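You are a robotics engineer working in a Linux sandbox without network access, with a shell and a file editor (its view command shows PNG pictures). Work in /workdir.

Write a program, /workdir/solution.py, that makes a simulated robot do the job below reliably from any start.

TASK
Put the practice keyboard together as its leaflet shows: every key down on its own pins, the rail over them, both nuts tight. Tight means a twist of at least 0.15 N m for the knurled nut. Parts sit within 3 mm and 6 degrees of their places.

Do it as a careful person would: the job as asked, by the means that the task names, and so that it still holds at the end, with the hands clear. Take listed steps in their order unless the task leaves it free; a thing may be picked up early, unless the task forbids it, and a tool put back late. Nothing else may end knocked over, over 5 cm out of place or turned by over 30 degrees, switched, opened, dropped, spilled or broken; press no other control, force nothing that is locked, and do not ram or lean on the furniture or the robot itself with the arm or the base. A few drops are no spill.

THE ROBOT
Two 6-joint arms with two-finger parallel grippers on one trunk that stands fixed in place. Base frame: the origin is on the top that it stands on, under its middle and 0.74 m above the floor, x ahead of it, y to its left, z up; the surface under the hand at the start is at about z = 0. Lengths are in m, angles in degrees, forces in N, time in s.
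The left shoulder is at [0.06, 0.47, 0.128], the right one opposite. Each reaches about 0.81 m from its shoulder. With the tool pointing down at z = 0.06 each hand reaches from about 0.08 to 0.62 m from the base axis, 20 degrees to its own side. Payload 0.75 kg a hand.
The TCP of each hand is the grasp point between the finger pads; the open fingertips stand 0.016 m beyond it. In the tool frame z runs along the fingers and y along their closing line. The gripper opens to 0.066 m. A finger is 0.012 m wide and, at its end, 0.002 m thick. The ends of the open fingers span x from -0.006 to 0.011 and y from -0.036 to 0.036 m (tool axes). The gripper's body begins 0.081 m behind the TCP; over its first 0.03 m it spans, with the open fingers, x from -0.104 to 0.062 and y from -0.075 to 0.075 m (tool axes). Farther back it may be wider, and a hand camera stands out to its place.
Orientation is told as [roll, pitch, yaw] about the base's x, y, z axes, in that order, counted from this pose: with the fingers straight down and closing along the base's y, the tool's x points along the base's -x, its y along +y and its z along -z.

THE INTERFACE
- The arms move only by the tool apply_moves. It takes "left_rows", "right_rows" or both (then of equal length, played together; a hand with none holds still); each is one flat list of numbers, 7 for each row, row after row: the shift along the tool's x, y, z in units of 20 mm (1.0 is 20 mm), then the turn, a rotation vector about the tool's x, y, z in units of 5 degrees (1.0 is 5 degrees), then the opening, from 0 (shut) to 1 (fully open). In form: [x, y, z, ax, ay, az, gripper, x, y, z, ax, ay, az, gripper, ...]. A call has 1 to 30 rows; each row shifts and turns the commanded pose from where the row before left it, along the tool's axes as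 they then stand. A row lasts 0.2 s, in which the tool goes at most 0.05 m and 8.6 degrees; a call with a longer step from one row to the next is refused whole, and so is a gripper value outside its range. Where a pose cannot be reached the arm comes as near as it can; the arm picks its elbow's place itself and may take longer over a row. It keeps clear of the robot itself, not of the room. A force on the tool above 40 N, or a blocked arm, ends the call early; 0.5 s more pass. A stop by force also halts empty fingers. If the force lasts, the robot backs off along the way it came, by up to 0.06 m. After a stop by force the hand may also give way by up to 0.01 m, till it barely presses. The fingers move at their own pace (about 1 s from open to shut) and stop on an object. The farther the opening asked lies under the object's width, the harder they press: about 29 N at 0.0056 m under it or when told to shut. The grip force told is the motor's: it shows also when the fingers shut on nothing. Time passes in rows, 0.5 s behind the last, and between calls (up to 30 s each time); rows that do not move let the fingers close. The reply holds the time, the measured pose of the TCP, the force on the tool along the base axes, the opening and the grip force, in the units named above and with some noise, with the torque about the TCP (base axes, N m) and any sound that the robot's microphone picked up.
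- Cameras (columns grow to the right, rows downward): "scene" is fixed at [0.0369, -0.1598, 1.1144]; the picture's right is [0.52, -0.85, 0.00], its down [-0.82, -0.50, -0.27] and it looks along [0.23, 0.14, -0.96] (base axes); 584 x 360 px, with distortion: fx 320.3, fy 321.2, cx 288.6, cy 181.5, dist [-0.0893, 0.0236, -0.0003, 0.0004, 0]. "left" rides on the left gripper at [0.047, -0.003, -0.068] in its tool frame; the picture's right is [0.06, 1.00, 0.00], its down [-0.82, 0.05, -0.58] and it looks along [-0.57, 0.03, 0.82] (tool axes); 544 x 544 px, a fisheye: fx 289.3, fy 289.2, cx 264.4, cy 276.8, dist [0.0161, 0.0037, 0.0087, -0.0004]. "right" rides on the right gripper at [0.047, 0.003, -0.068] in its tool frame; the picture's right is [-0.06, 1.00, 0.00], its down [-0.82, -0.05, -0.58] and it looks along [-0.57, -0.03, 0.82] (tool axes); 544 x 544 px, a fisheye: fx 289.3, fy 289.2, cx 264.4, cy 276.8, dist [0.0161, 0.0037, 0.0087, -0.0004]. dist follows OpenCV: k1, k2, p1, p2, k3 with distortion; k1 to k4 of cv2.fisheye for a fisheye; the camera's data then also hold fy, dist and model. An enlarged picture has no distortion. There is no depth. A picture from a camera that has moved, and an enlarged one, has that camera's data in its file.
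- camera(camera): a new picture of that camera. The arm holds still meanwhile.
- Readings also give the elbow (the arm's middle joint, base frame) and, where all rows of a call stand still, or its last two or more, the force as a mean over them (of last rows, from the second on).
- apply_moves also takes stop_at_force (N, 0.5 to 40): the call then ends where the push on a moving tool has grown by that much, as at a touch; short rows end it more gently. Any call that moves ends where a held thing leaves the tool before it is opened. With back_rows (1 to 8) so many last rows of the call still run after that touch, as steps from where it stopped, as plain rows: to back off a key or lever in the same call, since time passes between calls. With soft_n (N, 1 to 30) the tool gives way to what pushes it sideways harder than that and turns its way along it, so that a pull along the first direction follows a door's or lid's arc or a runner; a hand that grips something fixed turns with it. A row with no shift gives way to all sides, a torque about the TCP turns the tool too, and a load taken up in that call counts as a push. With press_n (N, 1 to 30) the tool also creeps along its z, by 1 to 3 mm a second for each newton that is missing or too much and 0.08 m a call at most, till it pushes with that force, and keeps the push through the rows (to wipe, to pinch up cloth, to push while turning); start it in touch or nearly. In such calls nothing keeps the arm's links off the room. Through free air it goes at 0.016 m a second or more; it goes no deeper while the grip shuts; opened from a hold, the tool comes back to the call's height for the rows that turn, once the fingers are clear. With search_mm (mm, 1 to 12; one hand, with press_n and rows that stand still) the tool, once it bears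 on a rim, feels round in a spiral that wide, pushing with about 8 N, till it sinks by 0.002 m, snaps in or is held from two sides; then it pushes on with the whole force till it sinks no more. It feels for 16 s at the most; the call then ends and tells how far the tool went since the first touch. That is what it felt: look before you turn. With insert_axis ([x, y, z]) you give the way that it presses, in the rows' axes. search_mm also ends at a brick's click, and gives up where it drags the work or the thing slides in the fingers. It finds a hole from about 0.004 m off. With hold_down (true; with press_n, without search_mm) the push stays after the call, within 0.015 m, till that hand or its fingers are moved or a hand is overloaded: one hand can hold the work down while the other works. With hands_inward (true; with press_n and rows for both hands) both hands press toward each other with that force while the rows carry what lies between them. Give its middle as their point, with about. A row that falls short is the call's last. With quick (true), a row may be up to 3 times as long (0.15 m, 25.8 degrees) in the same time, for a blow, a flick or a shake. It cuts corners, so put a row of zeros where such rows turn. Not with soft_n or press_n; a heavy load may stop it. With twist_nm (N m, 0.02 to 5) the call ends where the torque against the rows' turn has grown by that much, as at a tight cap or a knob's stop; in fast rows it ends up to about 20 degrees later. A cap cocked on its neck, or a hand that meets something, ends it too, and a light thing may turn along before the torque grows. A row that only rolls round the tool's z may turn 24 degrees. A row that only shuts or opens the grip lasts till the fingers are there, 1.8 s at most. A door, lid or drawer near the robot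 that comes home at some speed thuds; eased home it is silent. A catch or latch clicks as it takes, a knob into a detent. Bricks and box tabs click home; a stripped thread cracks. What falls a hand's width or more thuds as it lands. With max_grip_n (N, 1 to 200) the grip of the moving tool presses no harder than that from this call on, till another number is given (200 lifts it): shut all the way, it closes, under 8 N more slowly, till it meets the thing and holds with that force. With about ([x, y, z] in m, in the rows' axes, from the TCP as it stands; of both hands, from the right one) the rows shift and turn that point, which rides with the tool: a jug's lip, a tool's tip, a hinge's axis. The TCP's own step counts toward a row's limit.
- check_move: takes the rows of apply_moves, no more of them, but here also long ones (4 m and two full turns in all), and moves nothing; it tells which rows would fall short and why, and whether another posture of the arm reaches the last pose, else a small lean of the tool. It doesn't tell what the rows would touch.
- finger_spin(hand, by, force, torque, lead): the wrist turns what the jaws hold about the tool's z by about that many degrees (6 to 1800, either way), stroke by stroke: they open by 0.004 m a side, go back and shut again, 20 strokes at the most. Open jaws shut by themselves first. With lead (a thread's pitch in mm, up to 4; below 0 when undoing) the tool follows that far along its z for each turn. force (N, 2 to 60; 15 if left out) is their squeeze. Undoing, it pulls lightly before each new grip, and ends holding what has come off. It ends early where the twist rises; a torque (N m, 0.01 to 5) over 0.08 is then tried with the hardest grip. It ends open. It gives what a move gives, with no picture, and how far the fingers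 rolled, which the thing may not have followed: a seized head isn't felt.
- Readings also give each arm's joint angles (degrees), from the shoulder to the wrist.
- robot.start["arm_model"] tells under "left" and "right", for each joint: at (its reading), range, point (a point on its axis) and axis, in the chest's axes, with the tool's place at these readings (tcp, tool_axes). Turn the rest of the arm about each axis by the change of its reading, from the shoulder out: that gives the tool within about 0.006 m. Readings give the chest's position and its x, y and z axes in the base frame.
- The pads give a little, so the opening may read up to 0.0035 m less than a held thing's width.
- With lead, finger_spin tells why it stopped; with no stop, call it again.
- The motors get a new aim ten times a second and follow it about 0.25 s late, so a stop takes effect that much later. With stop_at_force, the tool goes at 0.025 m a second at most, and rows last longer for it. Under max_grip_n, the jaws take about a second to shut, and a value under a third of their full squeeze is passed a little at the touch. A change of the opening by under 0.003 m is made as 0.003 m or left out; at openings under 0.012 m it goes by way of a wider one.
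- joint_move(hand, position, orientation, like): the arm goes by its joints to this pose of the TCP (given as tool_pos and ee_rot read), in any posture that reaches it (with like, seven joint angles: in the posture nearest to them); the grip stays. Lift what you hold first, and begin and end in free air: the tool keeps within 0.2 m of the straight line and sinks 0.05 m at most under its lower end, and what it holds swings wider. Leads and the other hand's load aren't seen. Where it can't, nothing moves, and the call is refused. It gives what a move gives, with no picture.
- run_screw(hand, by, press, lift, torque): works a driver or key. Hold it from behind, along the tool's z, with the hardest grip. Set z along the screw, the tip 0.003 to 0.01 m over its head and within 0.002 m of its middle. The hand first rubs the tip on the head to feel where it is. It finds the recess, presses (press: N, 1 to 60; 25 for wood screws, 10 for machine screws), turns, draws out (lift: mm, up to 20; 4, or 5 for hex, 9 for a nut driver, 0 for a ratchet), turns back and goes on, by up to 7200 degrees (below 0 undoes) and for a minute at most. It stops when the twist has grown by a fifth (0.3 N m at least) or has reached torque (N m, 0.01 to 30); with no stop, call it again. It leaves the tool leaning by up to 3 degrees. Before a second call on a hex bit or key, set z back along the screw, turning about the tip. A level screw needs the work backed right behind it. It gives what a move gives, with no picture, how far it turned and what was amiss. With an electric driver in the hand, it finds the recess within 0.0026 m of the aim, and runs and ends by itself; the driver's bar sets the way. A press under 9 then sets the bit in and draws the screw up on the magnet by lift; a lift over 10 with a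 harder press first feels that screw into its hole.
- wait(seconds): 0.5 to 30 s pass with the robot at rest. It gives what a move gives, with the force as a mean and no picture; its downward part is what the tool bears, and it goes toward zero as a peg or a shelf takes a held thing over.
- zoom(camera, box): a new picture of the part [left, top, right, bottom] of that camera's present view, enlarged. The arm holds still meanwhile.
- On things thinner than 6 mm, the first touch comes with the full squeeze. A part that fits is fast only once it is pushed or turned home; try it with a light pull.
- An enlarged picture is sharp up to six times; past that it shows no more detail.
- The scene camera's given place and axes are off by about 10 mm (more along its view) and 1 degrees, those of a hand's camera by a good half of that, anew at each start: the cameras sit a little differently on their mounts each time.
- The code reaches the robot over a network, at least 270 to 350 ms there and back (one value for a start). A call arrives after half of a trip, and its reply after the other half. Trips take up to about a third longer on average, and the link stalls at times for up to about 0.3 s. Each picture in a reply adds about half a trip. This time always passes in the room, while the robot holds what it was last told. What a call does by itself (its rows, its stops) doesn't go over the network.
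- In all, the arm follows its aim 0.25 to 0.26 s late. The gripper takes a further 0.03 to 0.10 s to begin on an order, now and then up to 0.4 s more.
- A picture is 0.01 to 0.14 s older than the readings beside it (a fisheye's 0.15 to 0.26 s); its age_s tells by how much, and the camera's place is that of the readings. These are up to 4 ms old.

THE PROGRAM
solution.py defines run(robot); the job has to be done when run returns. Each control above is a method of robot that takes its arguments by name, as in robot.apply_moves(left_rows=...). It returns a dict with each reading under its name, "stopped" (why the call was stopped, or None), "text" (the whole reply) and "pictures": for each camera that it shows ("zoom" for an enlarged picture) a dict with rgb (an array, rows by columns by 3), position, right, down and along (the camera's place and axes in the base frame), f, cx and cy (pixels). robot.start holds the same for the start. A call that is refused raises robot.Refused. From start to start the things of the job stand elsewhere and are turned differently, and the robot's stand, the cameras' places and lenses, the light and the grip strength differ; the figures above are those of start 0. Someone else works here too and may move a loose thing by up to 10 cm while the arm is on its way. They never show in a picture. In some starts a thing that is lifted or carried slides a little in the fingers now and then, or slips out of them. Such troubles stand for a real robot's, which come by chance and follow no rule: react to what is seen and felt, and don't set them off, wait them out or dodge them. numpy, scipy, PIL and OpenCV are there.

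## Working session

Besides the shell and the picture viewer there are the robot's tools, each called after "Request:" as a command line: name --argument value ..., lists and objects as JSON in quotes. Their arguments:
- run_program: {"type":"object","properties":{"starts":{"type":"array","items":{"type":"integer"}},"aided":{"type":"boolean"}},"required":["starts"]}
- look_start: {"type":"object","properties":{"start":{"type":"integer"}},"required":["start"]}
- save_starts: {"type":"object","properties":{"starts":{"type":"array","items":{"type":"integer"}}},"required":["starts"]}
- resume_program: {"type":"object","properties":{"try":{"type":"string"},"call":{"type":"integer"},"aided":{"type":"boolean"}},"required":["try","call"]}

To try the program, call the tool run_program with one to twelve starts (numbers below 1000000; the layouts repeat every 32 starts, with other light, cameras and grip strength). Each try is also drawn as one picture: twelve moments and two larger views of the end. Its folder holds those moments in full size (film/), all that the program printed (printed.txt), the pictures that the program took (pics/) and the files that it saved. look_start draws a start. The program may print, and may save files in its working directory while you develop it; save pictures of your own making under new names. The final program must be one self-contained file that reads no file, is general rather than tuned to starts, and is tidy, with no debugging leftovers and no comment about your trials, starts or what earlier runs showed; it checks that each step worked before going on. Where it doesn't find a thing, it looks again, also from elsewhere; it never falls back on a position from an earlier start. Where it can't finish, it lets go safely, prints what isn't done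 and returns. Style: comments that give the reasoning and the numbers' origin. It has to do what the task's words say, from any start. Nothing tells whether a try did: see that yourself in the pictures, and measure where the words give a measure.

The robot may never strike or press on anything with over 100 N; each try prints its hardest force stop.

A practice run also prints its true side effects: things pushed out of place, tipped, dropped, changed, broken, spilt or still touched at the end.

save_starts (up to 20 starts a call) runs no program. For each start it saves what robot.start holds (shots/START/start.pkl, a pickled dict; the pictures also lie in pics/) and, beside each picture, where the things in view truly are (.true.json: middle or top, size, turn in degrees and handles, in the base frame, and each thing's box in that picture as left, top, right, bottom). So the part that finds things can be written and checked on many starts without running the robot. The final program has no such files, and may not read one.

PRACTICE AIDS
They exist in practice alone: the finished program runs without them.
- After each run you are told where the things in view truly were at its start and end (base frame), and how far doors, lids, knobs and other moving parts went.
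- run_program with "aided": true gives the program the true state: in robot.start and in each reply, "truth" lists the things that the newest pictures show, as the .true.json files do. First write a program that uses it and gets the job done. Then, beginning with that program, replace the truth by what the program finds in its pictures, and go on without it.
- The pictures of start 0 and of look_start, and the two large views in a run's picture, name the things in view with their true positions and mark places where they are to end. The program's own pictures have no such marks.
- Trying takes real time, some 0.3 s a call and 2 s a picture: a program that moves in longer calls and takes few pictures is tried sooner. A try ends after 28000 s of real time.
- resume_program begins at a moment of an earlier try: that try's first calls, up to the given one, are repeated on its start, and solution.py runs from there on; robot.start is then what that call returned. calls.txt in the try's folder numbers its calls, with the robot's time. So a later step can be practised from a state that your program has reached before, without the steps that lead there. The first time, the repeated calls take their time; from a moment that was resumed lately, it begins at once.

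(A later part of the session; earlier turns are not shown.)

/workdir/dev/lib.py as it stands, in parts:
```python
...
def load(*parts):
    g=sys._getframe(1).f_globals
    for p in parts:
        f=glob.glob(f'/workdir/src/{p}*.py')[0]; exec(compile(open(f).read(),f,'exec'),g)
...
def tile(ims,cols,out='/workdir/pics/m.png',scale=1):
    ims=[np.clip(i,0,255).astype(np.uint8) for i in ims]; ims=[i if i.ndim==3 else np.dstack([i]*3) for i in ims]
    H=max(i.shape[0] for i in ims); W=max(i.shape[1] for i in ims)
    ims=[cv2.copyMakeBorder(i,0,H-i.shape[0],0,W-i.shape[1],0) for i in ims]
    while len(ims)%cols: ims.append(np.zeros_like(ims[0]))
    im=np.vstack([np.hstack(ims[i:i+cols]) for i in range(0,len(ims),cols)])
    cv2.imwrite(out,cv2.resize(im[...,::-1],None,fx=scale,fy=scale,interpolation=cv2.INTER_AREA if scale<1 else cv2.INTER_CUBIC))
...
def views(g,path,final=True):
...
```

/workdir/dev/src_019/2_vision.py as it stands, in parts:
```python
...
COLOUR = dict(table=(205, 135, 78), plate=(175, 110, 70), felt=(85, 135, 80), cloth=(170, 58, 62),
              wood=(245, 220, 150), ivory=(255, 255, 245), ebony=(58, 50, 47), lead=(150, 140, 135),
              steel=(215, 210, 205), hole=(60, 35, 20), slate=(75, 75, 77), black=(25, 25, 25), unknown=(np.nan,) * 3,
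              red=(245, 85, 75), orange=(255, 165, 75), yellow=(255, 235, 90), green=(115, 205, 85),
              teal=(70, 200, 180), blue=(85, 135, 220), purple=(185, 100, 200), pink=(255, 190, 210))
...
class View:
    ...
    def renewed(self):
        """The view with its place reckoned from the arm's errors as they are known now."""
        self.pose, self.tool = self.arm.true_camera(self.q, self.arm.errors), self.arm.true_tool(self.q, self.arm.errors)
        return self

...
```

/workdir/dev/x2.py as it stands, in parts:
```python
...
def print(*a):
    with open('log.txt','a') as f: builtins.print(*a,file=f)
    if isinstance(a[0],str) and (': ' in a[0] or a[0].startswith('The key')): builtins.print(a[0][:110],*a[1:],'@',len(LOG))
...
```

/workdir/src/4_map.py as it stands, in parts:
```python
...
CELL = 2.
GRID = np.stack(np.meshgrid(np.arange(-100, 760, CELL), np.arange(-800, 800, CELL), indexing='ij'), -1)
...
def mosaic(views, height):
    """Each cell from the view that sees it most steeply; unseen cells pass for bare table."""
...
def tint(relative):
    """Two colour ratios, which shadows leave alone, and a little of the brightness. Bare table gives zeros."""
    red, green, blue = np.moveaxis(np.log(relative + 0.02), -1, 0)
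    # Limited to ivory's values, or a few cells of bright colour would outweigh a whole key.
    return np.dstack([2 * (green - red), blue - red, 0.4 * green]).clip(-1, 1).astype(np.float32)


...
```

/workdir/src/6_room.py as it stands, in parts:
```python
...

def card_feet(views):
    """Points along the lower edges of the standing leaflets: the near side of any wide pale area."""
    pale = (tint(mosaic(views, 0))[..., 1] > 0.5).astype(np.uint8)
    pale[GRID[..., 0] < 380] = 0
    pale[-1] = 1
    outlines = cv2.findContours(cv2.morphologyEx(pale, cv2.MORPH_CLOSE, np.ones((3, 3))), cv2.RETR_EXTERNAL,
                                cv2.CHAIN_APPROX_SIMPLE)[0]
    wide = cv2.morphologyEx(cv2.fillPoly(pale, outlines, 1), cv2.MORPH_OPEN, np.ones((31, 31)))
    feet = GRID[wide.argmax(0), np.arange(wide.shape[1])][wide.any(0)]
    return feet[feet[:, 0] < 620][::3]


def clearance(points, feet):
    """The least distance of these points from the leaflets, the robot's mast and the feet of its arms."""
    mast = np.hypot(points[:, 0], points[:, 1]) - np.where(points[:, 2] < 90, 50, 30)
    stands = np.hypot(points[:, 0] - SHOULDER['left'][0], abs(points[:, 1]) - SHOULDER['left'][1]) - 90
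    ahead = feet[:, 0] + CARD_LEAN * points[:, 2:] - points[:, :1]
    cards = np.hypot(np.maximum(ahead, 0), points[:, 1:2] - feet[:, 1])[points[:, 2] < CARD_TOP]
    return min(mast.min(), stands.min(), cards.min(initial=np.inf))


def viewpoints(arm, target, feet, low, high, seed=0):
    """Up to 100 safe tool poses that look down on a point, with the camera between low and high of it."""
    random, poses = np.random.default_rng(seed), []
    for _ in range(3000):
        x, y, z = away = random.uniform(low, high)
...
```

Request:
run_program --starts '[94,80,75,87,93,70,82,79,69,65,77,81]' --aided true

```text
start 94: the program ran to its end; ended at 561 s after 184 calls; force stops 0; side effects: none; picture: runs/021_start94/film.png
truly, at the start (base frame, m): key bed middle [0.335, -0.224, 0.038], turned -89.0 degrees; red dot key middle [0.338, -0.479, 0.009], turned -91.0 degrees; sharp key middle [0.345, -0.008, 0.014], turned -90.0 degrees; orange dot key middle [0.451, 0.22, 0.009], turned -96.0 degrees; sharp key middle [0.323, -0.439, 0.014], turned -89.0 degrees; yellow dot key middle [0.31, 0.076, 0.009], turned -91.0 degrees; green dot key middle [0.249, -0.628, 0.009], turned -88.0 degrees; sharp key middle [0.319, -0.692, 0.014], turned 91.0 degrees; teal dot key middle [0.3, -0.05, 0.009], turned -94.0 degrees; sharp key middle [0.307, 0.149, 0.014], turned -93.0 degrees; blue dot key middle [0.29, -0.389, 0.009], turned -82.0 degrees; sharp key middle [0.346, -0.538, 0.014], turned -88.0 degrees; purple dot key middle [0.248, -0.579, 0.009], turned -90.0 degrees; pink dot key middle [0.305, 0.03, 0.009], turned -88.0 degrees; key stop rail middle [0.587, 0.077, 0.006], turned -166.0 degrees; knurled nut middle [0.542, -0.578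, 0.007], turned 76.0 degrees
truly, at the end (base frame, m): key bed middle [0.335, -0.224, 0.038], turned -89.0 degrees; red dot key middle [0.319, -0.428, 0.009], turned -88.0 degrees; sharp key middle [0.345, -0.008, 0.014], turned -90.0 degrees; orange dot key middle [0.451, 0.22, 0.009], turned -96.0 degrees; sharp key middle [0.323, -0.443, 0.014], turned -85.0 degrees; yellow dot key middle [0.297, 0.07, 0.009], turned -92.0 degrees; green dot key middle [0.249, -0.628, 0.009], turned -88.0 degrees; sharp key middle [0.319, -0.692, 0.014], turned 91.0 degrees; teal dot key middle [0.3, -0.05, 0.009], turned -94.0 degrees; sharp key middle [0.307, 0.149, 0.014], turned -93.0 degrees; blue dot key middle [0.29, -0.389, 0.009], turned -82.0 degrees; sharp key middle [0.339, -0.565, 0.006], turned 90.0 degrees; purple dot key middle [0.248, -0.58, 0.009], turned -90.0 degrees; pink dot key middle [0.305, 0.03, 0.009], turned -88.0 degrees; key stop rail middle [0.588, 0.074, 0.006], turned -167.0 degrees; knurled nut middle [0.53, -0.596, 0.007], turned 53.0 degrees
cpu 141

start 80: the program ran to its end; ended at 557 s after 187 calls; force stops 0; side effects: none; picture: runs/021_start80/film.png
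truly, at the start (base frame, m): key bed middle [0.366, -0.223, 0.038], turned -89.0 degrees; red dot key middle [0.303, -0.5, 0.009], turned -90.0 degrees; sharp key middle [0.326, -0.015, 0.014], turned 89.0 degrees; orange dot key middle [0.271, 0.246, 0.009], turned -75.0 degrees; sharp key middle [0.345, -0.442, 0.014], turned -90.0 degrees; yellow dot key middle [0.288, 0.078, 0.009], turned -90.0 degrees; green dot key middle [0.228, -0.657, 0.009], turned -86.0 degrees; sharp key middle [0.514, -0.497, 0.014], turned -91.0 degrees; teal dot key middle [0.332, -0.057, 0.009], turned -92.0 degrees; sharp key middle [0.349, 0.164, 0.014], turned -90.0 degrees; blue dot key middle [0.273, -0.398, 0.009], turned -96.0 degrees; sharp key middle [0.352, -0.54, 0.014], turned -89.0 degrees; purple dot key middle [0.24, -0.587, 0.009], turned -93.0 degrees; pink dot key middle [0.313, 0.028, 0.009], turned -94.0 degrees; key stop rail middle [0.571, 0.118, 0.006], turned 122.0 degrees; knurled nut middle [0.484, -0.645, 0.007], turned 119.0 degrees
truly, at the end (base frame, m): key bed middle [0.366, -0.223, 0.038], turned -89.0 degrees; red dot key middle [0.303, -0.5, 0.009], turned -90.0 degrees; sharp key middle [0.326, -0.015, 0.014], turned 89.0 degrees; orange dot key middle [0.271, 0.246, 0.009], turned -75.0 degrees; sharp key middle [0.345, -0.442, 0.014], turned -90.0 degrees; yellow dot key middle [0.288, 0.078, 0.009], turned -90.0 degrees; green dot key middle [0.195, -0.686, 0.009], turned -84.0 degrees; sharp key middle [0.514, -0.497, 0.014], turned -91.0 degrees; teal dot key middle [0.332, -0.057, 0.009], turned -92.0 degrees; sharp key middle [0.349, 0.164, 0.014], turned -90.0 degrees; blue dot key middle [0.273, -0.398, 0.009], turned -96.0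 degrees; sharp key middle [0.317, -0.529, 0.006], turned 94.0 degrees; purple dot key middle [0.24, -0.587, 0.009], turned -93.0 degrees; pink dot key middle [0.313, 0.028, 0.009], turned -94.0 degrees; key stop rail middle [0.572, 0.118, 0.006], turned 122.0 degrees; knurled nut middle [0.484, -0.645, 0.007], turned 119.0 degrees
cpu 131

start 75: the program ran to its end; ended at 554 s after 185 calls; force stops 0; side effects: none; picture: runs/021_start75/film.png
truly, at the start (base frame, m): key bed middle [0.3, -0.233, 0.038], turned -3.0 degrees; red dot key middle [0.305, -0.488, 0.009], turned -86.0 degrees; sharp key middle [0.331, -0.01, 0.014], turned -92.0 degrees; orange dot key middle [0.292, 0.196, 0.009], turned 84.0 degrees; sharp key middle [0.345, -0.442, 0.014], turned -90.0 degrees; yellow dot key middle [0.3, 0.083, 0.009], turned -90.0 degrees; green dot key middle [0.254, -0.638, 0.009], turned -89.0 degrees; sharp key middle [0.378, -0.688, 0.014], turned -102.0 degrees; teal dot key middle [0.299, -0.053, 0.009], turned -88.0 degrees; sharp key middle [0.454, 0.142, 0.014], turned -92.0 degrees; blue dot key middle [0.323, -0.404, 0.009], turned -93.0 degrees; sharp key middle [0.328, -0.534, 0.014], turned -88.0 degrees; purple dot key middle [0.264, -0.578, 0.009], turned -94.0 degrees; pink dot key middle [0.281, 0.033, 0.009], turned 93.0 degrees; key stop rail middle [0.467, -0.032, 0.006], turned -90.0 degrees; knurled nut middle [0.477, -0.555, 0.007], turned -73.0 degrees
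truly, at the end (base frame, m): key bed middle [0.3, -0.233, 0.038], turned -3.0 degrees; red dot key middle [0.293, -0.437, 0.009], turned -89.0 degrees; sharp key middle [0.331, -0.01, 0.014], turned -92.0 degrees; orange dot key middle [0.292, 0.196, 0.009], turned 84.0 degrees; sharp key middle [0.345, -0.461, 0.006], turned 92.0 degrees; yellow dot key middle [0.275, 0.05, 0.009], turned 89.0 degrees; green dot key middle [0.254, -0.638, 0.009], turned -89.0 degrees; sharp key middle [0.378, -0.688, 0.014], turned -102.0 degrees; teal dot key middle [0.299, -0.053, 0.009], turned -88.0 degrees; sharp key middle [0.454, 0.142, 0.014], turned -92.0 degrees; blue dot key middle [0.324, -0.401, 0.009], turned -94.0 degrees; sharp key middle [0.327, -0.535, 0.014], turned -88.0 degrees; purple dot key middle [0.264, -0.578, 0.009], turned -94.0 degrees; pink dot key middle [0.281, 0.03, 0.009], turned 91.0 degrees; key stop rail middle [0.467, -0.034, 0.006], turned -90.0 degrees; knurled nut middle [0.478, -0.554, 0.007], turned -76.0 degrees
cpu 142

start 87: the program ran to its end; ended at 535 s after 186 calls; force stops 0; side effects: none; picture: runs/021_start87/film.png
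truly, at the start (base frame, m): key bed middle [0.298, -0.128, 0.038], turned -99.0 degrees; red dot key middle [0.398, -0.389, 0.009], turned 85.0 degrees; sharp key middle [0.466, 0.008, 0.014], turned -1.0 degrees; orange dot key middle [0.101, 0.268, 0.009], turned -115.0 degrees; sharp key middle [0.371, -0.345, 0.014], turned -90.0 degrees; yellow dot key middle [0.25, 0.179, 0.009], turned -92.0 degrees; green dot key middle [0.352, -0.539, 0.009], turned -89.0 degrees; sharp key middle [0.33, -0.589, 0.014], turned -91.0 degrees; teal dot key middle [0.279, 0.074, 0.009], turned -85.0 degrees; sharp key middle [0.336, 0.287, 0.014], turned -115.0 degrees; blue dot key middle [0.298, -0.306, 0.009], turned -92.0 degrees; sharp key middle [0.332, -0.433, 0.014], turned -87.0 degrees; purple dot key middle [0.321, -0.486, 0.009], turned -95.0 degrees; pink dot key middle [0.344, 0.128, 0.009], turned -87.0 degrees; key stop rail middle [0.565, 0.233, 0.006], turned -98.0 degrees; knurled nut middle [0.471, -0.123, 0.007], turned -169.0 degrees
truly, at the end (base frame, m): key bed middle [0.298, -0.128, 0.038], turned -99.0 degrees; red dot key middle [0.398, -0.389, 0.009], turned 85.0 degrees; sharp key middle [0.466, 0.008, 0.014], turned -1.0 degrees; orange dot key middle [0.101, 0.268, 0.009], turned -115.0 degrees; sharp key middle [0.337, -0.35, 0.006], turned 93.0 degrees; yellow dot key middle [0.25, 0.179, 0.009], turned -92.0 degrees; green dot key middle [0.352, -0.539, 0.009], turned -89.0 degrees; sharp key middle [0.33, -0.589, 0.014], turned -91.0 degrees; teal dot key middle [0.279, 0.074, 0.009], turned -85.0 degrees; sharp key middle [0.336, 0.287, 0.014], turned -115.0 degrees; blue dot key middle [0.298, -0.306, 0.009], turned -92.0 degrees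; sharp key middle [0.332, -0.433, 0.014], turned -87.0 degrees; purple dot key middle [0.307, -0.477, 0.009], turned -95.0 degrees; pink dot key middle [0.349, 0.15, 0.009], turned -83.0 degrees; key stop rail middle [0.568, 0.227, 0.006], turned -98.0 degrees; knurled nut middle [0.444, -0.125, 0.007], turned -171.0 degrees
cpu 130

start 93: the program ran to its end; ended at 509 s after 177 calls; force stops 0; side effects: none; picture: runs/021_start93/film.png
truly, at the start (base frame, m): key bed middle [0.247, -0.041, 0.038], turned 89.0 degrees; red dot key middle [0.219, -0.237, 0.009], turned -88.0 degrees; sharp key middle [0.35, 0.198, 0.014], turned -89.0 degrees; orange dot key middle [0.331, 0.433, 0.009], turned -116.0 degrees; sharp key middle [0.576, -0.378, 0.014], turned 72.0 degrees; yellow dot key middle [0.468, -0.015, 0.009], turned 1.0 degrees; green dot key middle [0.308, -0.445, 0.009], turned 91.0 degrees; sharp key middle [0.342, -0.488, 0.014], turned -87.0 degrees; teal dot key middle [0.318, 0.145, 0.009], turned -84.0 degrees; sharp key middle [0.279, 0.336, 0.014], turned -79.0 degrees; blue dot key middle [0.339, -0.192, 0.009], turned -90.0 degrees; sharp key middle [0.221, -0.322, 0.014], turned -80.0 degrees; purple dot key middle [0.294, -0.386, 0.009], turned -80.0 degrees; pink dot key middle [0.302, 0.252, 0.009], turned -95.0 degrees; key stop rail middle [0.482, 0.226, 0.006], turned -87.0 degrees; knurled nut middle [0.415, -0.118, 0.007], turned -21.0 degrees
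truly, at the end (base frame, m): key bed middle [0.247, -0.041, 0.038], turned 89.0 degrees; red dot key middle [0.219, -0.237, 0.009], turned -88.0 degrees; sharp key middle [0.35, 0.198, 0.014], turned -89.0 degrees; orange dot key middle [0.331, 0.433, 0.009], turned -116.0 degrees; sharp key middle [0.576, -0.378, 0.014], turned 72.0 degrees; yellow dot key middle [0.468, -0.015, 0.009], turned 1.0 degrees; green dot key middle [0.308, -0.445, 0.009], turned 91.0 degrees; sharp key middle [0.342, -0.488, 0.014], turned -87.0 degrees; teal dot key middle [0.297, 0.115, 0.009], turned -84.0 degrees; sharp key middle [0.279, 0.336, 0.014], turned -79.0 degrees; blue dot key middle [0.312, -0.205, 0.009], turned -93.0 degrees; sharp key middle [0.221, -0.322, 0.014], turned -81.0 degrees; purple dot key middle [0.294, -0.386, 0.009], turned -80.0 degrees; pink dot key middle [0.302, 0.252, 0.009], turned -95.0 degrees; key stop rail middle [0.482, 0.227, 0.006], turned -88.0 degrees; knurled nut middle [0.413, -0.12, 0.007], turned -23.0 degrees
cpu 124

start 70: the program ran to its end; ended at 536 s after 182 calls; force stops 0; side effects: none; picture: runs/021_start70/film.png
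truly, at the start (base frame, m): key bed middle [0.302, -0.147, 0.038], turned -86.0 degrees; red dot key middle [0.272, -0.398, 0.009], turned -93.0 degrees; sharp key middle [0.266, 0.109, 0.014], turned -91.0 degrees; orange dot key middle [0.148, 0.296, 0.009], turned -50.0 degrees; sharp key middle [0.327, -0.358, 0.014], turned -90.0 degrees; yellow dot key middle [0.311, 0.19, 0.009], turned -92.0 degrees; green dot key middle [0.32, -0.54, 0.009], turned -90.0 degrees; sharp key middle [0.326, -0.595, 0.014], turned -86.0 degrees; teal dot key middle [0.31, 0.046, 0.009], turned 91.0 degrees; sharp key middle [0.373, 0.281, 0.014], turned -71.0 degrees; blue dot key middle [0.277, -0.304, 0.009], turned -89.0 degrees; sharp key middle [0.318, -0.437, 0.014], turned -89.0 degrees; purple dot key middle [0.291, -0.494, 0.009], turned -89.0 degrees; pink dot key middle [0.308, 0.147, 0.009], turned -90.0 degrees; key stop rail middle [0.557, 0.262, 0.006], turned -80.0 degrees; knurled nut middle [0.465, -0.178, 0.007], turned -65.0 degrees
truly, at the end (base frame, m): key bed middle [0.302, -0.147, 0.038], turned -86.0 degrees; red dot key middle [0.262, -0.378, 0.009], turned -95.0 degrees; sharp key middle [0.271, 0.108, 0.014], turned -84.0 degrees; orange dot key middle [0.148, 0.296, 0.009], turned -50.0 degrees; sharp key middle [0.327, -0.358, 0.014], turned -91.0 degrees; yellow dot key middle [0.311, 0.19, 0.009], turned -92.0 degrees; green dot key middle [0.32, -0.54, 0.009], turned -90.0 degrees; sharp key middle [0.326, -0.595, 0.014], turned -86.0 degrees; teal dot key middle [0.288, 0.014, 0.009], turned 83.0 degrees; sharp key middle [0.373, 0.281, 0.014], turned -71.0 degrees; blue dot key middle [0.277, -0.304, 0.009], turned -89.0 degrees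; sharp key middle [0.318, -0.437, 0.014], turned -89.0 degrees; purple dot key middle [0.291, -0.494, 0.009], turned -89.0 degrees; pink dot key middle [0.308, 0.147, 0.009], turned -90.0 degrees; key stop rail middle [0.56, 0.262, 0.006], turned -80.0 degrees; knurled nut middle [0.465, -0.178, 0.007], turned -65.0 degrees
cpu 129

start 82: the program ran to its end; ended at 582 s after 189 calls; force stops 0; side effects: none; picture: runs/021_start82/film.png
truly, at the start (base frame, m): key bed middle [0.286, -0.122, 0.038], turned -89.0 degrees; red dot key middle [0.311, -0.393, 0.009], turned -90.0 degrees; sharp key middle [0.272, 0.083, 0.014], turned -86.0 degrees; orange dot key middle [0.214, 0.337, 0.009], turned -73.0 degrees; sharp key middle [0.269, -0.337, 0.014], turned -96.0 degrees; yellow dot key middle [0.326, 0.222, 0.009], turned -97.0 degrees; green dot key middle [0.289, -0.535, 0.009], turned -89.0 degrees; sharp key middle [0.254, -0.587, 0.014], turned -77.0 degrees; teal dot key middle [0.298, 0.039, 0.009], turned -88.0 degrees; sharp key middle [0.603, 0.176, 0.014], turned 34.0 degrees; blue dot key middle [0.311, -0.288, 0.009], turned -90.0 degrees; sharp key middle [0.277, -0.465, 0.014], turned -62.0 degrees; purple dot key middle [0.522, -0.518, 0.009], turned 35.0 degrees; pink dot key middle [0.293, 0.148, 0.009], turned -79.0 degrees; key stop rail middle [0.477, 0.171, 0.006], turned -91.0 degrees; knurled nut middle [0.571, -0.387, 0.007], turned 102.0 degrees
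truly, at the end (base frame, m): key bed middle [0.286, -0.122, 0.038], turned -89.0 degrees; red dot key middle [0.311, -0.393, 0.009], turned -90.0 degrees; sharp key middle [0.272, 0.083, 0.014], turned -86.0 degrees; orange dot key middle [0.193, 0.364, 0.01], turned 12.0 degrees; sharp key middle [0.27, -0.337, 0.014], turned -97.0 degrees; yellow dot key middle [0.326, 0.222, 0.009], turned -97.0 degrees; green dot key middle [0.272, -0.515, 0.009], turned -83.0 degrees; sharp key middle [0.254, -0.587, 0.014], turned -77.0 degrees; teal dot key middle [0.298, 0.039, 0.009], turned -88.0 degrees; sharp key middle [0.603, 0.176, 0.014], turned 34.0 degrees; blue dot key middle [0.311, -0.288, 0.009], turned -90.0 degrees; sharp key middle [0.277, -0.465, 0.014], turned -63.0 degrees; purple dot key middle [0.522, -0.518, 0.009], turned 35.0 degrees; pink dot key middle [0.293, 0.148, 0.009], turned -79.0 degrees; key stop rail middle [0.477, 0.171, 0.006], turned -91.0 degrees; knurled nut middle [0.571, -0.387, 0.007], turned 102.0 degrees
cpu 146

start 79: the program ran to its end; ended at 560 s after 189 calls; force stops 0; side effects: none; picture: runs/021_start79/film.png
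truly, at the start (base frame, m): key bed middle [0.252, -0.223, 0.038], turned 81.0 degrees; red dot key middle [0.305, -0.481, 0.009], turned -88.0 degrees; sharp key middle [0.275, 0.103, 0.014], turned -88.0 degrees; orange dot key middle [0.263, 0.163, 0.009], turned -92.0 degrees; sharp key middle [0.334, -0.435, 0.014], turned 97.0 degrees; yellow dot key middle [0.529, 0.167, 0.009], turned 160.0 degrees; green dot key middle [0.244, -0.666, 0.009], turned 81.0 degrees; sharp key middle [0.585, -0.534, 0.014], turned -25.0 degrees; teal dot key middle [0.283, -0.057, 0.009], turned -89.0 degrees; sharp key middle [0.227, 0.22, 0.014], turned -102.0 degrees; blue dot key middle [0.32, -0.393, 0.009], turned -90.0 degrees; sharp key middle [0.305, -0.53, 0.014], turned -84.0 degrees; purple dot key middle [0.305, -0.577, 0.009], turned -89.0 degrees; pink dot key middle [0.288, 0.008, 0.009], turned -101.0 degrees; key stop rail middle [0.424, -0.217, 0.006], turned -88.0 degrees; knurled nut middle [0.399, -0.653, 0.007], turned 75.0 degrees
truly, at the end (base frame, m): key bed middle [0.252, -0.223, 0.038], turned 81.0 degrees; red dot key middle [0.305, -0.481, 0.009], turned -88.0 degrees; sharp key middle [0.283, 0.114, 0.014], turned -90.0 degrees; orange dot key middle [0.232, 0.177, 0.009], turned -95.0 degrees; sharp key middle [0.334, -0.435, 0.014], turned 97.0 degrees; yellow dot key middle [0.529, 0.167, 0.009], turned 160.0 degrees; green dot key middle [0.244, -0.666, 0.009], turned 81.0 degrees; sharp key middle [0.585, -0.534, 0.014], turned -25.0 degrees; teal dot key middle [0.283, -0.057, 0.009], turned -89.0 degrees; sharp key middle [0.227, 0.22, 0.014], turned -102.0 degrees; blue dot key middle [0.32, -0.393, 0.009], turned -90.0 degrees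; sharp key middle [0.305, -0.53, 0.014], turned -84.0 degrees; purple dot key middle [0.305, -0.577, 0.009], turned -89.0 degrees; pink dot key middle [0.278, 0.009, 0.009], turned -91.0 degrees; key stop rail middle [0.424, -0.219, 0.006], turned -89.0 degrees; knurled nut middle [0.399, -0.653, 0.007], turned 75.0 degrees
cpu 133

start 69: the program ran to its end; ended at 544 s after 181 calls; force stops 0; side effects: none; picture: runs/021_start69/film.png
truly, at the start (base frame, m): key bed middle [0.287, -0.08, 0.038], turned 5.0 degrees; red dot key middle [0.252, -0.349, 0.009], turned -92.0 degrees; sharp key middle [0.281, 0.156, 0.014], turned -75.0 degrees; orange dot key middle [0.269, 0.335, 0.009], turned -90.0 degrees; sharp key middle [0.211, -0.283, 0.014], turned -88.0 degrees; yellow dot key middle [0.314, 0.403, 0.009], turned 105.0 degrees; green dot key middle [0.273, -0.441, 0.009], turned -98.0 degrees; sharp key middle [0.285, -0.525, 0.014], turned -101.0 degrees; teal dot key middle [0.223, 0.095, 0.009], turned -94.0 degrees; sharp key middle [0.259, 0.288, 0.014], turned -91.0 degrees; blue dot key middle [0.292, -0.241, 0.009], turned -89.0 degrees; sharp key middle [0.29, -0.393, 0.014], turned -91.0 degrees; purple dot key middle [0.518, -0.428, 0.009], turned 163.0 degrees; pink dot key middle [0.274, 0.232, 0.009], turned -78.0 degrees; key stop rail middle [0.42, 0.224, 0.006], turned -92.0 degrees; knurled nut middle [0.421, -0.36, 0.007], turned -121.0 degrees
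truly, at the end (base frame, m): 
cpu 127

start 65: the program ran to its end; ended at 560 s after 190 calls; force stops 0; side effects: none; picture: runs/021_start65/film.png
truly, at the start (base frame, m): key bed middle [0.243, -0.01, 0.038], turned -179.0 degrees; red dot key middle [0.301, -0.297, 0.009], turned -86.0 degrees; sharp key middle [0.304, 0.205, 0.014], turned -84.0 degrees; orange dot key middle [0.284, 0.391, 0.009], turned -85.0 degrees; sharp key middle [0.35, -0.217, 0.014], turned -87.0 degrees; yellow dot key middle [0.3, 0.473, 0.009], turned 85.0 degrees; green dot key middle [0.299, -0.456, 0.009], turned -91.0 degrees; sharp key middle [0.441, -0.514, 0.014], turned 94.0 degrees; teal dot key middle [0.32, 0.143, 0.009], turned -90.0 degrees; sharp key middle [0.346, 0.325, 0.014], turned -72.0 degrees; blue dot key middle [0.304, -0.167, 0.009], turned -94.0 degrees; sharp key middle [0.469, -0.255, 0.014], turned 1.0 degrees; purple dot key middle [0.411, -0.395, 0.009], turned -91.0 degrees; pink dot key middle [0.241, 0.26, 0.009], turned -86.0 degrees; key stop rail middle [0.453, 0.303, 0.006], turned -89.0 degrees; knurled nut middle [0.468, -0.041, 0.007], turned -78.0 degrees
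truly, at the end (base frame, m): key bed middle [0.243, -0.01, 0.038], turned -179.0 degrees; red dot key middle [0.296, -0.294, 0.009], turned -85.0 degrees; sharp key middle [0.304, 0.205, 0.014], turned -84.0 degrees; orange dot key middle [0.263, 0.396, 0.009], turned -86.0 degrees; sharp key middle [0.35, -0.217, 0.014], turned -87.0 degrees; yellow dot key middle [0.3, 0.473, 0.009], turned 85.0 degrees; green dot key middle [0.299, -0.456, 0.009], turned -91.0 degrees; sharp key middle [0.441, -0.514, 0.014], turned 94.0 degrees; teal dot key middle [0.32, 0.143, 0.009], turned -90.0 degrees; sharp key middle [0.325, 0.334, 0.006], turned 95.0 degrees; blue dot key middle [0.304, -0.167, 0.009], turned -94.0 degrees; sharp key middle [0.469, -0.255, 0.014], turned 1.0 degrees; purple dot key middle [0.411, -0.395, 0.009], turned -91.0 degrees; pink dot key middle [0.241, 0.259, 0.009], turned -87.0 degrees; key stop rail middle [0.454, 0.302, 0.006], turned -89.0 degrees; knurled nut middle [0.468, -0.043, 0.007], turned -83.0 degrees
cpu 136

start 77: the program ran to its end; ended at 548 s after 183 calls; force stops 0; side effects: none; picture: runs/021_start77/film.png
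truly, at the start (base frame, m): key bed middle [0.321, -0.023, 0.038], turned -88.0 degrees; red dot key middle [0.314, -0.285, 0.009], turned -86.0 degrees; sharp key middle [0.345, 0.192, 0.014], turned -90.0 degrees; orange dot key middle [0.429, 0.442, 0.009], turned -103.0 degrees; sharp key middle [0.369, -0.236, 0.014], turned -88.0 degrees; yellow dot key middle [0.269, 0.276, 0.009], turned -90.0 degrees; green dot key middle [0.33, -0.445, 0.009], turned -87.0 degrees; sharp key middle [0.351, -0.492, 0.014], turned 96.0 degrees; teal dot key middle [0.324, 0.141, 0.009], turned -83.0 degrees; sharp key middle [0.305, 0.33, 0.014], turned -103.0 degrees; blue dot key middle [0.341, -0.187, 0.009], turned -97.0 degrees; sharp key middle [0.363, -0.34, 0.014], turned -87.0 degrees; purple dot key middle [0.328, -0.386, 0.009], turned -94.0 degrees; pink dot key middle [0.319, 0.232, 0.009], turned -90.0 degrees; key stop rail middle [0.57, 0.274, 0.006], turned 169.0 degrees; knurled nut middle [0.586, -0.327, 0.007], turned 143.0 degrees
truly, at the end (base frame, m): key bed middle [0.321, -0.023, 0.038], turned -88.0 degrees; red dot key middle [0.291, -0.288, 0.009], turned -87.0 degrees; sharp key middle [0.345, 0.192, 0.014], turned -90.0 degrees; orange dot key middle [0.429, 0.442, 0.009], turned -103.0 degrees; sharp key middle [0.355, -0.259, 0.006], turned 88.0 degrees; yellow dot key middle [0.269, 0.276, 0.009], turned -90.0 degrees; green dot key middle [0.33, -0.445, 0.009], turned -87.0 degrees; sharp key middle [0.351, -0.492, 0.014], turned 96.0 degrees; teal dot key middle [0.324, 0.141, 0.009], turned -83.0 degrees; sharp key middle [0.305, 0.33, 0.014], turned -103.0 degrees; blue dot key middle [0.341, -0.187, 0.009], turned -97.0 degrees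; sharp key middle [0.363, -0.34, 0.014], turned -87.0 degrees; purple dot key middle [0.32, -0.394, 0.009], turned -97.0 degrees; pink dot key middle [0.319, 0.232, 0.009], turned -90.0 degrees; key stop rail middle [0.57, 0.275, 0.006], turned 169.0 degrees; knurled nut middle [0.527, -0.317, 0.007], turned -13.0 degrees
cpu 130

start 81: the program ran to its end; ended at 554 s after 184 calls; force stops 0; side effects: none; picture: runs/021_start81/film.png
truly, at the start (base frame, m): key bed middle [0.302, -0.015, 0.038], turned -94.0 degrees; red dot key middle [0.271, -0.291, 0.009], turned -83.0 degrees; sharp key middle [0.462, 0.09, 0.014], turned -177.0 degrees; orange dot key middle [0.317, 0.372, 0.009], turned -90.0 degrees; sharp key middle [0.281, -0.231, 0.014], turned -89.0 degrees; yellow dot key middle [0.323, 0.29, 0.009], turned -83.0 degrees; green dot key middle [0.295, -0.446, 0.009], turned 100.0 degrees; sharp key middle [0.566, -0.398, 0.014], turned 178.0 degrees; teal dot key middle [0.216, 0.15, 0.009], turned -92.0 degrees; sharp key middle [0.272, 0.442, 0.014], turned 72.0 degrees; blue dot key middle [0.28, -0.18, 0.009], turned -94.0 degrees; sharp key middle [0.345, -0.336, 0.014], turned -90.0 degrees; purple dot key middle [0.307, -0.375, 0.009], turned -90.0 degrees; pink dot key middle [0.203, 0.205, 0.009], turned -95.0 degrees; key stop rail middle [0.468, 0.314, 0.006], turned -95.0 degrees; knurled nut middle [0.418, -0.191, 0.007], turned -92.0 degrees
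truly, at the end (base frame, m): 
cpu 136
```

```bash
cd /workdir; for d in runs/021_*; do echo "== $d $(grep -c '^  found' $d/log.txt) $(head -17 $d/log.txt | awk '/found/{n++; if($NF>12 && $2!="nut") b=b" BAD:"$2":"$NF} END{print n,b}')"; tail -n +18 $d/log.txt | grep -E "^DROP|found|trouble|none|review|rail held|TEXT" | grep -vE "review [a-z]+ 0\.[6-9]|review [a-z]+ 1" | sed 's/  */ /g; s/review \([a-z]*\) \([0-9.]*\).*/rev \1 \2/; s/^DROP \([a-z]*\).* \([0-9]*\)$/\n D \1 @\2/; s/\[.*\] \([-0-9]*\) \([0-9]*\) err/r\2 e/' | tr '\n' ';' | sed 's/;; /\n/g; s/^; //' | cut -c1-220; echo; done
```

```text
== runs/021_start65 20 16 
D orange @36; rev orange 0.02; found orange 2.43 0.94 r0 e 6
D nut @42; rev nut 0.19; found nut 1.66 0.98 r0 e 7
D sharp @48; rev sharp 0.04; found sharp 1.27 0.70 r270 e 6
D red @54; rev red 0.02; found red 2.44 0.89 r0 e 8
D rail @60;rail held ([0.452, 0.303, 0.046], 1, -89.0);rail held ([0.453, 0.303, 0.093], 1, -89.0);

== runs/021_start69 20 16 
D orange @36;trouble orange it is not where it was; found orange 2.05 0.93 r0 e 2
D nut @41; rev nut 0.00; found nut 1.54 0.94 r0 e 37
D sharp @47; rev sharp 0.03; found sharp 1.24 0.58 r270 e 21
D purple @53; rev purple 0.16; found purple 2.25 0.91 r0 e 15
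D rail @59;rail held ;rail held ;

== runs/021_start70 20 16 
D red @36; rev red 0.22; rev sharp 0.54; found red 2.42 0.80 r0 e 6
D nut @42; rev nut 0.16; found nut 1.40 0.92 r0 e 255
D sharp @48; rev sharp 0.11; found sharp 1.42 0.81 r0 e 5
D teal @54; rev teal 0.20; found teal 2.61 0.94 r0 e 5
D rail @60;rail held ([0.559, 0.263, 0.047], 0, -80.0);rail held ([0.56, 0.262, 0.096], 1, -80.0);

== runs/021_start75 21 16 
D red @36; rev red 0.10; rev sharp 0.16; found red 2.32 0.83 r0 e 4; found sharp 1.15 0.63 r90 e 4
D nut @42; TEXT t: 350.6 | left_tool_pos: [0.285, 0.4584, 0.2037] | left_ee_rot: [-5.8, -2.0, 5.3] | left_force: [0.4, -0.1, -0.6] | left_ft_torque: [0.01, 0.02, 0.05] | left_opening: 0.066 | left_grasp_force: 0.2 | left
D sharp @47; rev sharp 0.08; rev sharp 0.53; found sharp 1.14 0.60 r0 e 4
D yellow @53; rev yellow 0.10; found yellow 1.79 0.58 r180 e 13
D rail @59;rail held ([0.467, -0.031, 0.041], 1, -90.0);rail held ([0.466, -0.031, 0.089], 1, -90.0);

== runs/021_start77 20 16 
D purple @36; rev purple 0.18; found purple 2.30 0.84 r0 e 3
D nut @42; rev nut 0.00; found nut 1.47 0.94 r0 e 5
D sharp @48; rev sharp 0.11; found sharp 1.12 0.55 r90 e 5
D red @54; rev red 0.11; found red 2.50 0.93 r0 e 1
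D rail @60;rail held ([0.57, 0.275, 0.046], 0, 169.0);rail held ([0.569, 0.275, 0.093], 0, 169.0);

== runs/021_start79 20 16 
D pink @36; rev pink 0.04; found pink 2.51 0.93 r0 e 3
D nut @42; rev nut 0.00; found nut 1.47 0.92 r0 e 142
D sharp @48; rev sharp 0.04; found sharp 1.24 0.77 r0 e 1
D orange @54; rev orange 0.10; found orange 2.23 0.85 r0 e 2
D rail @60;rail held ([0.423, -0.218, 0.051], 13, -88.0);rail held ([0.423, -0.219, 0.098], 13, -88.0);

== runs/021_start80 20 16 
D green @36; rev green 0.27; found green 1.96 0.70 r0 e 4
D nut @42; rev sharp 0.55; rev nut 0.00; found nut 1.72 0.96 r0 e 292
D sharp @48; rev green 0.57; rev sharp 0.01; rev sharp 0.51; found sharp 1.14 0.58 r270 e 3
D green @54; rev green 0.16; rev sharp 0.55; found green 1.99 0.68 r0 e 4
D rail @60;rail held ([0.57, 0.119, 0.042], 1, 122.0);rail held ([0.569, 0.12, 0.086], 2, 122.0);

== runs/021_start81 20 16 
D yellow @36; rev yellow 0.03; found yellow 2.43 0.92 r0 e 3
D nut @42; rev nut 0.09; found nut 1.53 0.90 r0 e 67
D sharp @48; rev sharp 0.07; found sharp 1.32 0.78 r0 e 28
D green @54; rev green 0.09; rev sharp 0.46; found green 2.12 0.71 r0 e 27
D rail @60;rail held ;rail held ;

== runs/021_start82 21 16 
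D green @36; rev green 0.28; rev sharp 0.59; found green 2.21 0.76 r0 e 1
D nut @42; rev nut 0.19; found nut 1.52 0.92 r0 e 93
D sharp @48; rev sharp 0.23; rev sharp 0.53; found sharp 1.38 0.71 r0 e 1
D orange @54; rev orange 0.04; found orange 1.77 0.72 r270 e 3
D rail @60;trouble rail it is not where it was; found rail 1.42 0.97 r0 e 2;

== runs/021_start87 20 16 
D pink @36; rev pink 0.06; found pink 2.41 0.88 r0 e 6
D nut @42; rev nut 0.29; found nut 1.71 0.98 r0 e 6
D sharp @48; rev sharp 0.16; found sharp 1.34 0.67 r90 e 3
D purple @54; rev purple 0.19; found purple 2.38 0.93 r0 e 3
D rail @60;rail held ([0.562, 0.231, 0.04], 1, -98.0);rail held ([0.562, 0.23, 0.082], 2, -98.0);

== runs/021_start93 20 16 
D teal @36; rev teal 0.09; found teal 2.57 0.91 r0 e 2
D nut @42; rev nut 0.29; found nut 1.68 0.97 r0 e 1
D sharp @48; rev sharp 0.05; found sharp 1.23 0.64 r0 e 3
D blue @54; rev blue 0.14; found blue 2.38 0.70 r0 e 3
D rail @60;rail held ([0.482, 0.226, 0.046], 0, -88.0);rail held ([0.481, 0.227, 0.09], 1, -87.0);

== runs/021_start94 21 16 
D red @36; rev red 0.05; rev sharp 0.29; found red 2.34 0.90 r0 e 7; found sharp 1.14 0.67 r0 e 8
D nut @42; rev nut 0.31; found nut 1.46 0.98 r0 e 10
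D sharp @48; rev sharp 0.11; found sharp 1.02 0.64 r90 e 7
D yellow @54; rev yellow 0.04; found yellow 2.46 0.89 r0 e 5
D rail @60;rail held ([0.586, 0.078, 0.04], 2, -167.0);rail held ([0.585, 0.079, 0.085], 2, -167.0);
```

```bash
cd /workdir; cat > dev/c1.py <<'E'
import sys; sys.path.insert(0,'dev')
from lib import *
load(1,2,3,4,5,6,7)
ims=[]
for s in sys.argv[1:]:
    run=glob.glob(f'runs/02[01]_start{s}')[0]; A,V=views(globals(),run); S=pickle.load(open(run+'/states.pkl','rb'))[0]
    im=mosaic(V[:18],0); o=(im*COLOUR['table']).clip(0,255).astype(np.uint8)
    for p in S['feet']: cv2.circle(o,tuple(((p-GRID[0,0])/CELL).astype(int)[::-1].tolist()),1,(255,0,0),-1)
    ims.append(o[::-1,::-1][:260])
tile(ims,2)
E
python3 dev/c1.py 66 93 79 65 82 87
```

```text
(no output)
```

View /workdir/pics/m.png

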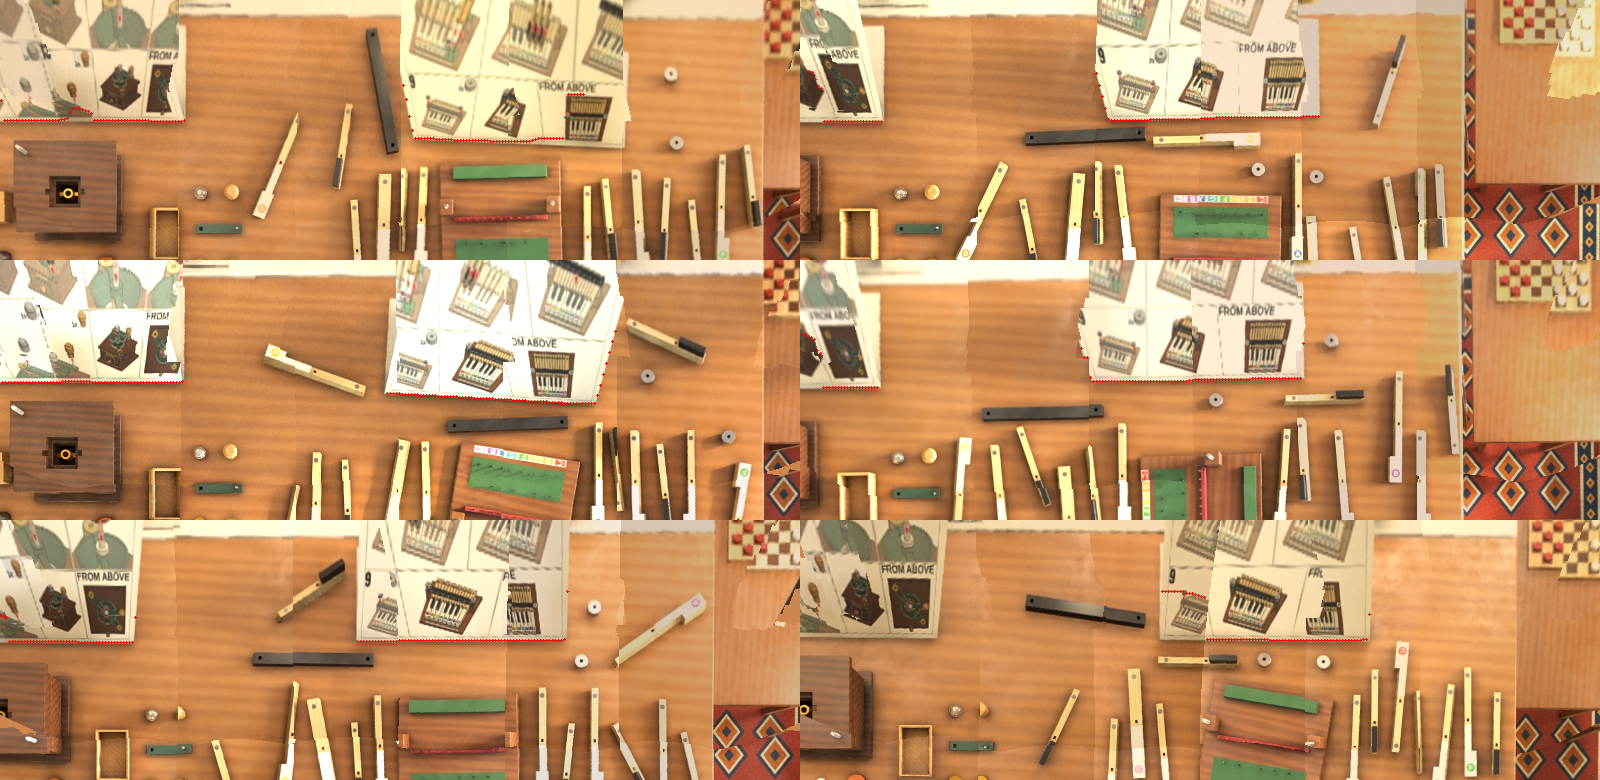

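```bash
cd /workdir; python3 - <<'E'
s=open('src/6_room.py').read()
a=s.index('def card_feet'); b=s.index('def clearance')
s=s[:a]+'''def card_feet(views):
    """Points along the lower edges of the standing leaflets: long straight steps from table to a deep pale area."""
    pale = np.clip(tint(mosaic(views, 0))[..., :2].mean(2) / 0.45, 0, 1)

    def band(near, far):
        return np.mean([np.roll(pale, -k, 0) for k in range(int(near / CELL), int(far / CELL))], 0)

    # Drawings darken up to 60 % of a leaflet's face. Each cell of a run has to earn 0.35, so a run ends with its edge.
    edge = np.minimum(band(0, 10), 2.5 * band(30, 110)) - band(-10, 0) - 0.35
    edge[(GRID[..., 0] < 400) | (GRID[..., 0] > 640)] = -1
    rows, columns = np.indices(edge.shape)
    lines = np.vstack([np.rint(rows + slope * (columns - columns.mean())) for slope in np.arange(-0.1, 0.1, 0.005)])
    lines, feet = lines.astype(int).clip(0, len(edge) - 1), np.zeros((0, 2))
    while True:
        sums = np.cumsum(edge[lines, columns[0]], 1)
        gain = sums - np.minimum.accumulate(sums, 1)
        line, last = np.unravel_index(gain.argmax(), gain.shape)
        if gain[line, last] < 15:
            return feet
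        run = np.linspace(sums[line, :last].argmin(), last, 70).astype(int)
        feet = np.r_[feet, GRID[lines[line, run], run]]
        edge[:, run[0]:last + 1] = -1


'''+s[b:]
open('src/6_room.py','w').write(s)
E
cat > dev/c1.py <<'E'
import sys; sys.path.insert(0,'dev')
from lib import *
load(1,2,3,4,5,6,7)
ims=[]; out={}
for run in sorted(glob.glob('runs/02[01]_start*')):
    A,V=views(globals(),run); S=pickle.load(open(run+'/states.pkl','rb'))[0]; t=time.time()
    F=card_feet(V[:18]); t=time.time()-t; out[int(run.split('start')[1])%32]=F
    for a in A.values(): a.errors=0*a.errors
    F0=card_feet([v.renewed() for v in views(globals(),run,final=False)[1][:0]+V[:18]])
    print(run[-2:],'%.1f'%t,'bed',S['bed'][:2,3].round(),*[(f[0].round().tolist(),f[-1].round().tolist(),int(f[-1,1]-f[0,1])) for f in F.reshape(-1,70,2)],'| raw',*[(int(f[0,0]),int(f[0,1]),int(f[-1,1])) for f in F0.reshape(-1,70,2)])
pickle.dump(out,open('dev/feet.pkl','wb'))
E
python3 dev/c1.py
```

```text
66 2.8 bed [ 313. -204.] ([462.0, -452.0], [480.0, -26.0], 426) ([516.0, 426.0], [516.0, 798.0], 372) | raw (530, 442, 798) (464, -214, -42) (462, -424, -274) (414, -274, -216)
65 2.6 bed [247.  -5.] ([522.0, -212.0], [514.0, 218.0], 430) ([504.0, 636.0], [500.0, 798.0], 162) | raw (520, -212, 180) (536, 610, 798) (640, -698, -598)
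69 3.0 bed [287. -78.] ([466.0, -282.0], [464.0, 138.0], 420) ([462.0, 580.0], [458.0, 798.0], 218) ([626.0, -788.0], [626.0, -690.0], 98) | raw (454, -292, 130) (470, 574, 798) (576, -800, -688)
70 3.0 bed [ 299. -152.] ([508.0, -344.0], [516.0, 78.0], 422) ([520.0, 520.0], [522.0, 798.0], 278) ([640.0, -800.0], [640.0, -728.0], 72) | raw (512, -326, 0) (488, 538, 798) (522, 0, 92) (402, -800, -686)
75 2.5 bed [ 298. -230.] ([514.0, -438.0], [510.0, -8.0], 430) ([508.0, 432.0], [504.0, 798.0], 366) | raw (538, -444, -10) (554, 440, 612) (518, 660, 798)
77 2.9 bed [317. -21.] ([518.0, -226.0], [518.0, 200.0], 426) ([508.0, 632.0], [506.0, 798.0], 166) | raw (508, -238, 182) (524, 634, 798) (622, -776, -698)
79 2.4 bed [ 256. -222.] ([468.0, -394.0], [492.0, 28.0], 422) ([514.0, 430.0], [514.0, 798.0], 368) | raw (522, 438, 798) (458, -404, 34)
80 2.6 bed [ 368. -222.] ([526.0, -438.0], [522.0, -14.0], 424) ([512.0, 428.0], [512.0, 798.0], 370) | raw (498, 440, 798) (540, -446, -212) (542, -212, -20)
81 2.5 bed [304. -13.] ([518.0, -196.0], [512.0, 228.0], 424) ([516.0, 630.0], [516.0, 798.0], 168) ([572.0, -474.0], [578.0, -370.0], 104) | raw (504, -2, 220) (536, -212, -4) (500, 622, 798) (630, -800, -694)
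82 2.4 bed [ 287. -121.] ([516.0, -336.0], [516.0, 86.0], 422) ([512.0, 530.0], [514.0, 798.0], 268) | raw (518, -352, -2) (508, 536, 798) (516, -2, 96) (636, -800, -700)
87 2.4 bed [ 300. -131.] ([516.0, -342.0], [518.0, 80.0], 422) ([522.0, 522.0], [524.0, 798.0], 276) | raw (516, -330, -4) (494, 538, 798) (524, -4, 104)
93 2.4 bed [249. -39.] ([524.0, -242.0], [516.0, 182.0], 424) ([514.0, 628.0], [514.0, 798.0], 170) | raw (524, -258, -2) (514, 616, 798) (494, -2, 178)
94 2.3 bed [ 340. -221.] ([506.0, -414.0], [480.0, 10.0], 424) ([514.0, 432.0], [510.0, 798.0], 366) | raw (484, -426, 10) (524, 440, 798) (622, -800, -718)
```

```bash
cd /workdir; sed -i 's|pale = np.clip(tint(mosaic(views, 0))\[..., :2\].mean(2) / 0.45, 0, 1)|pale = np.interp(tint(mosaic(views, 0))[..., :2].mean(2), (0.2, 0.45), (0, 1))|; s|if gain\[line, last\] < 15:|if gain[line, last] < 20:|' src/6_room.py; python3 dev/c1.py | cut -c1-200 | sed 's/\.0//g'
```

```text
66 2.9 bed [ 313. -204.] ([464, -452], [480, -28], 424) ([516, 426], [516, 798], 372) | raw (532, 442, 798) (464, -214, -46) (460, -444, -278)
65 2.4 bed [247.  -5.] ([522, -210], [514, 216], 426) ([502, 636], [502, 798], 162) | raw (520, -212, 178) (536, 610, 798)
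69 2.3 bed [287. -78.] ([466, -282], [464, 138], 420) ([462, 582], [458, 798], 216) ([628, -788], [626, -690], 98) | raw (456, -290, 130) (470, 574, 798) (578, -774, -688)
70 2.2 bed [ 299. -152.] ([508, -342], [516, 78], 420) ([520, 520], [522, 798], 278) | raw (512, -326, 0) (490, 538, 798) (522, 0, 90)
75 2.2 bed [ 298. -230.] ([516, -438], [510, -8], 430) ([508, 432], [506, 798], 366) | raw (538, -444, -12) (544, 498, 680) (516, 680, 798)
77 2.3 bed [317. -21.] ([518, -224], [518, 198], 422) ([508, 632], [506, 798], 166) | raw (508, -238, 182) (524, 634, 798)
79 2.1 bed [ 256. -222.] ([470, -394], [492, 28], 422) ([514, 430], [514, 798], 368) | raw (524, 438, 798) (458, -404, 32)
80 2.2 bed [ 368. -222.] ([526, -438], [524, -14], 424) ([512, 430], [512, 798], 368) | raw (500, 440, 798) (540, -446, -212) (542, -212, -22)
81 2.3 bed [304. -13.] ([518, -196], [512, 226], 422) ([518, 632], [516, 798], 166) | raw (506, -2, 212) (536, -212, -4) (502, 622, 786) (630, -800, -694)
82 2.3 bed [ 287. -121.] ([518, -336], [516, 86], 422) ([512, 530], [514, 798], 268) | raw (518, -352, -2) (508, 536, 798) (516, -2, 96) (636, -800, -700)
87 2.4 bed [ 300. -131.] ([514, -342], [522, 80], 422) ([524, 522], [524, 798], 276) | raw (516, -330, -4) (494, 540, 798) (524, -4, 104)
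93 2.3 bed [249. -39.] ([524, -242], [516, 182], 424) ([514, 630], [514, 798], 168) | raw (524, -258, -2) (494, -2, 178) (514, 616, 798)
94 2.2 bed [ 340. -221.] ([506, -414], [480, 10], 424) ([514, 434], [512, 798], 364) | raw (484, -426, 10) (526, 440, 798)
```

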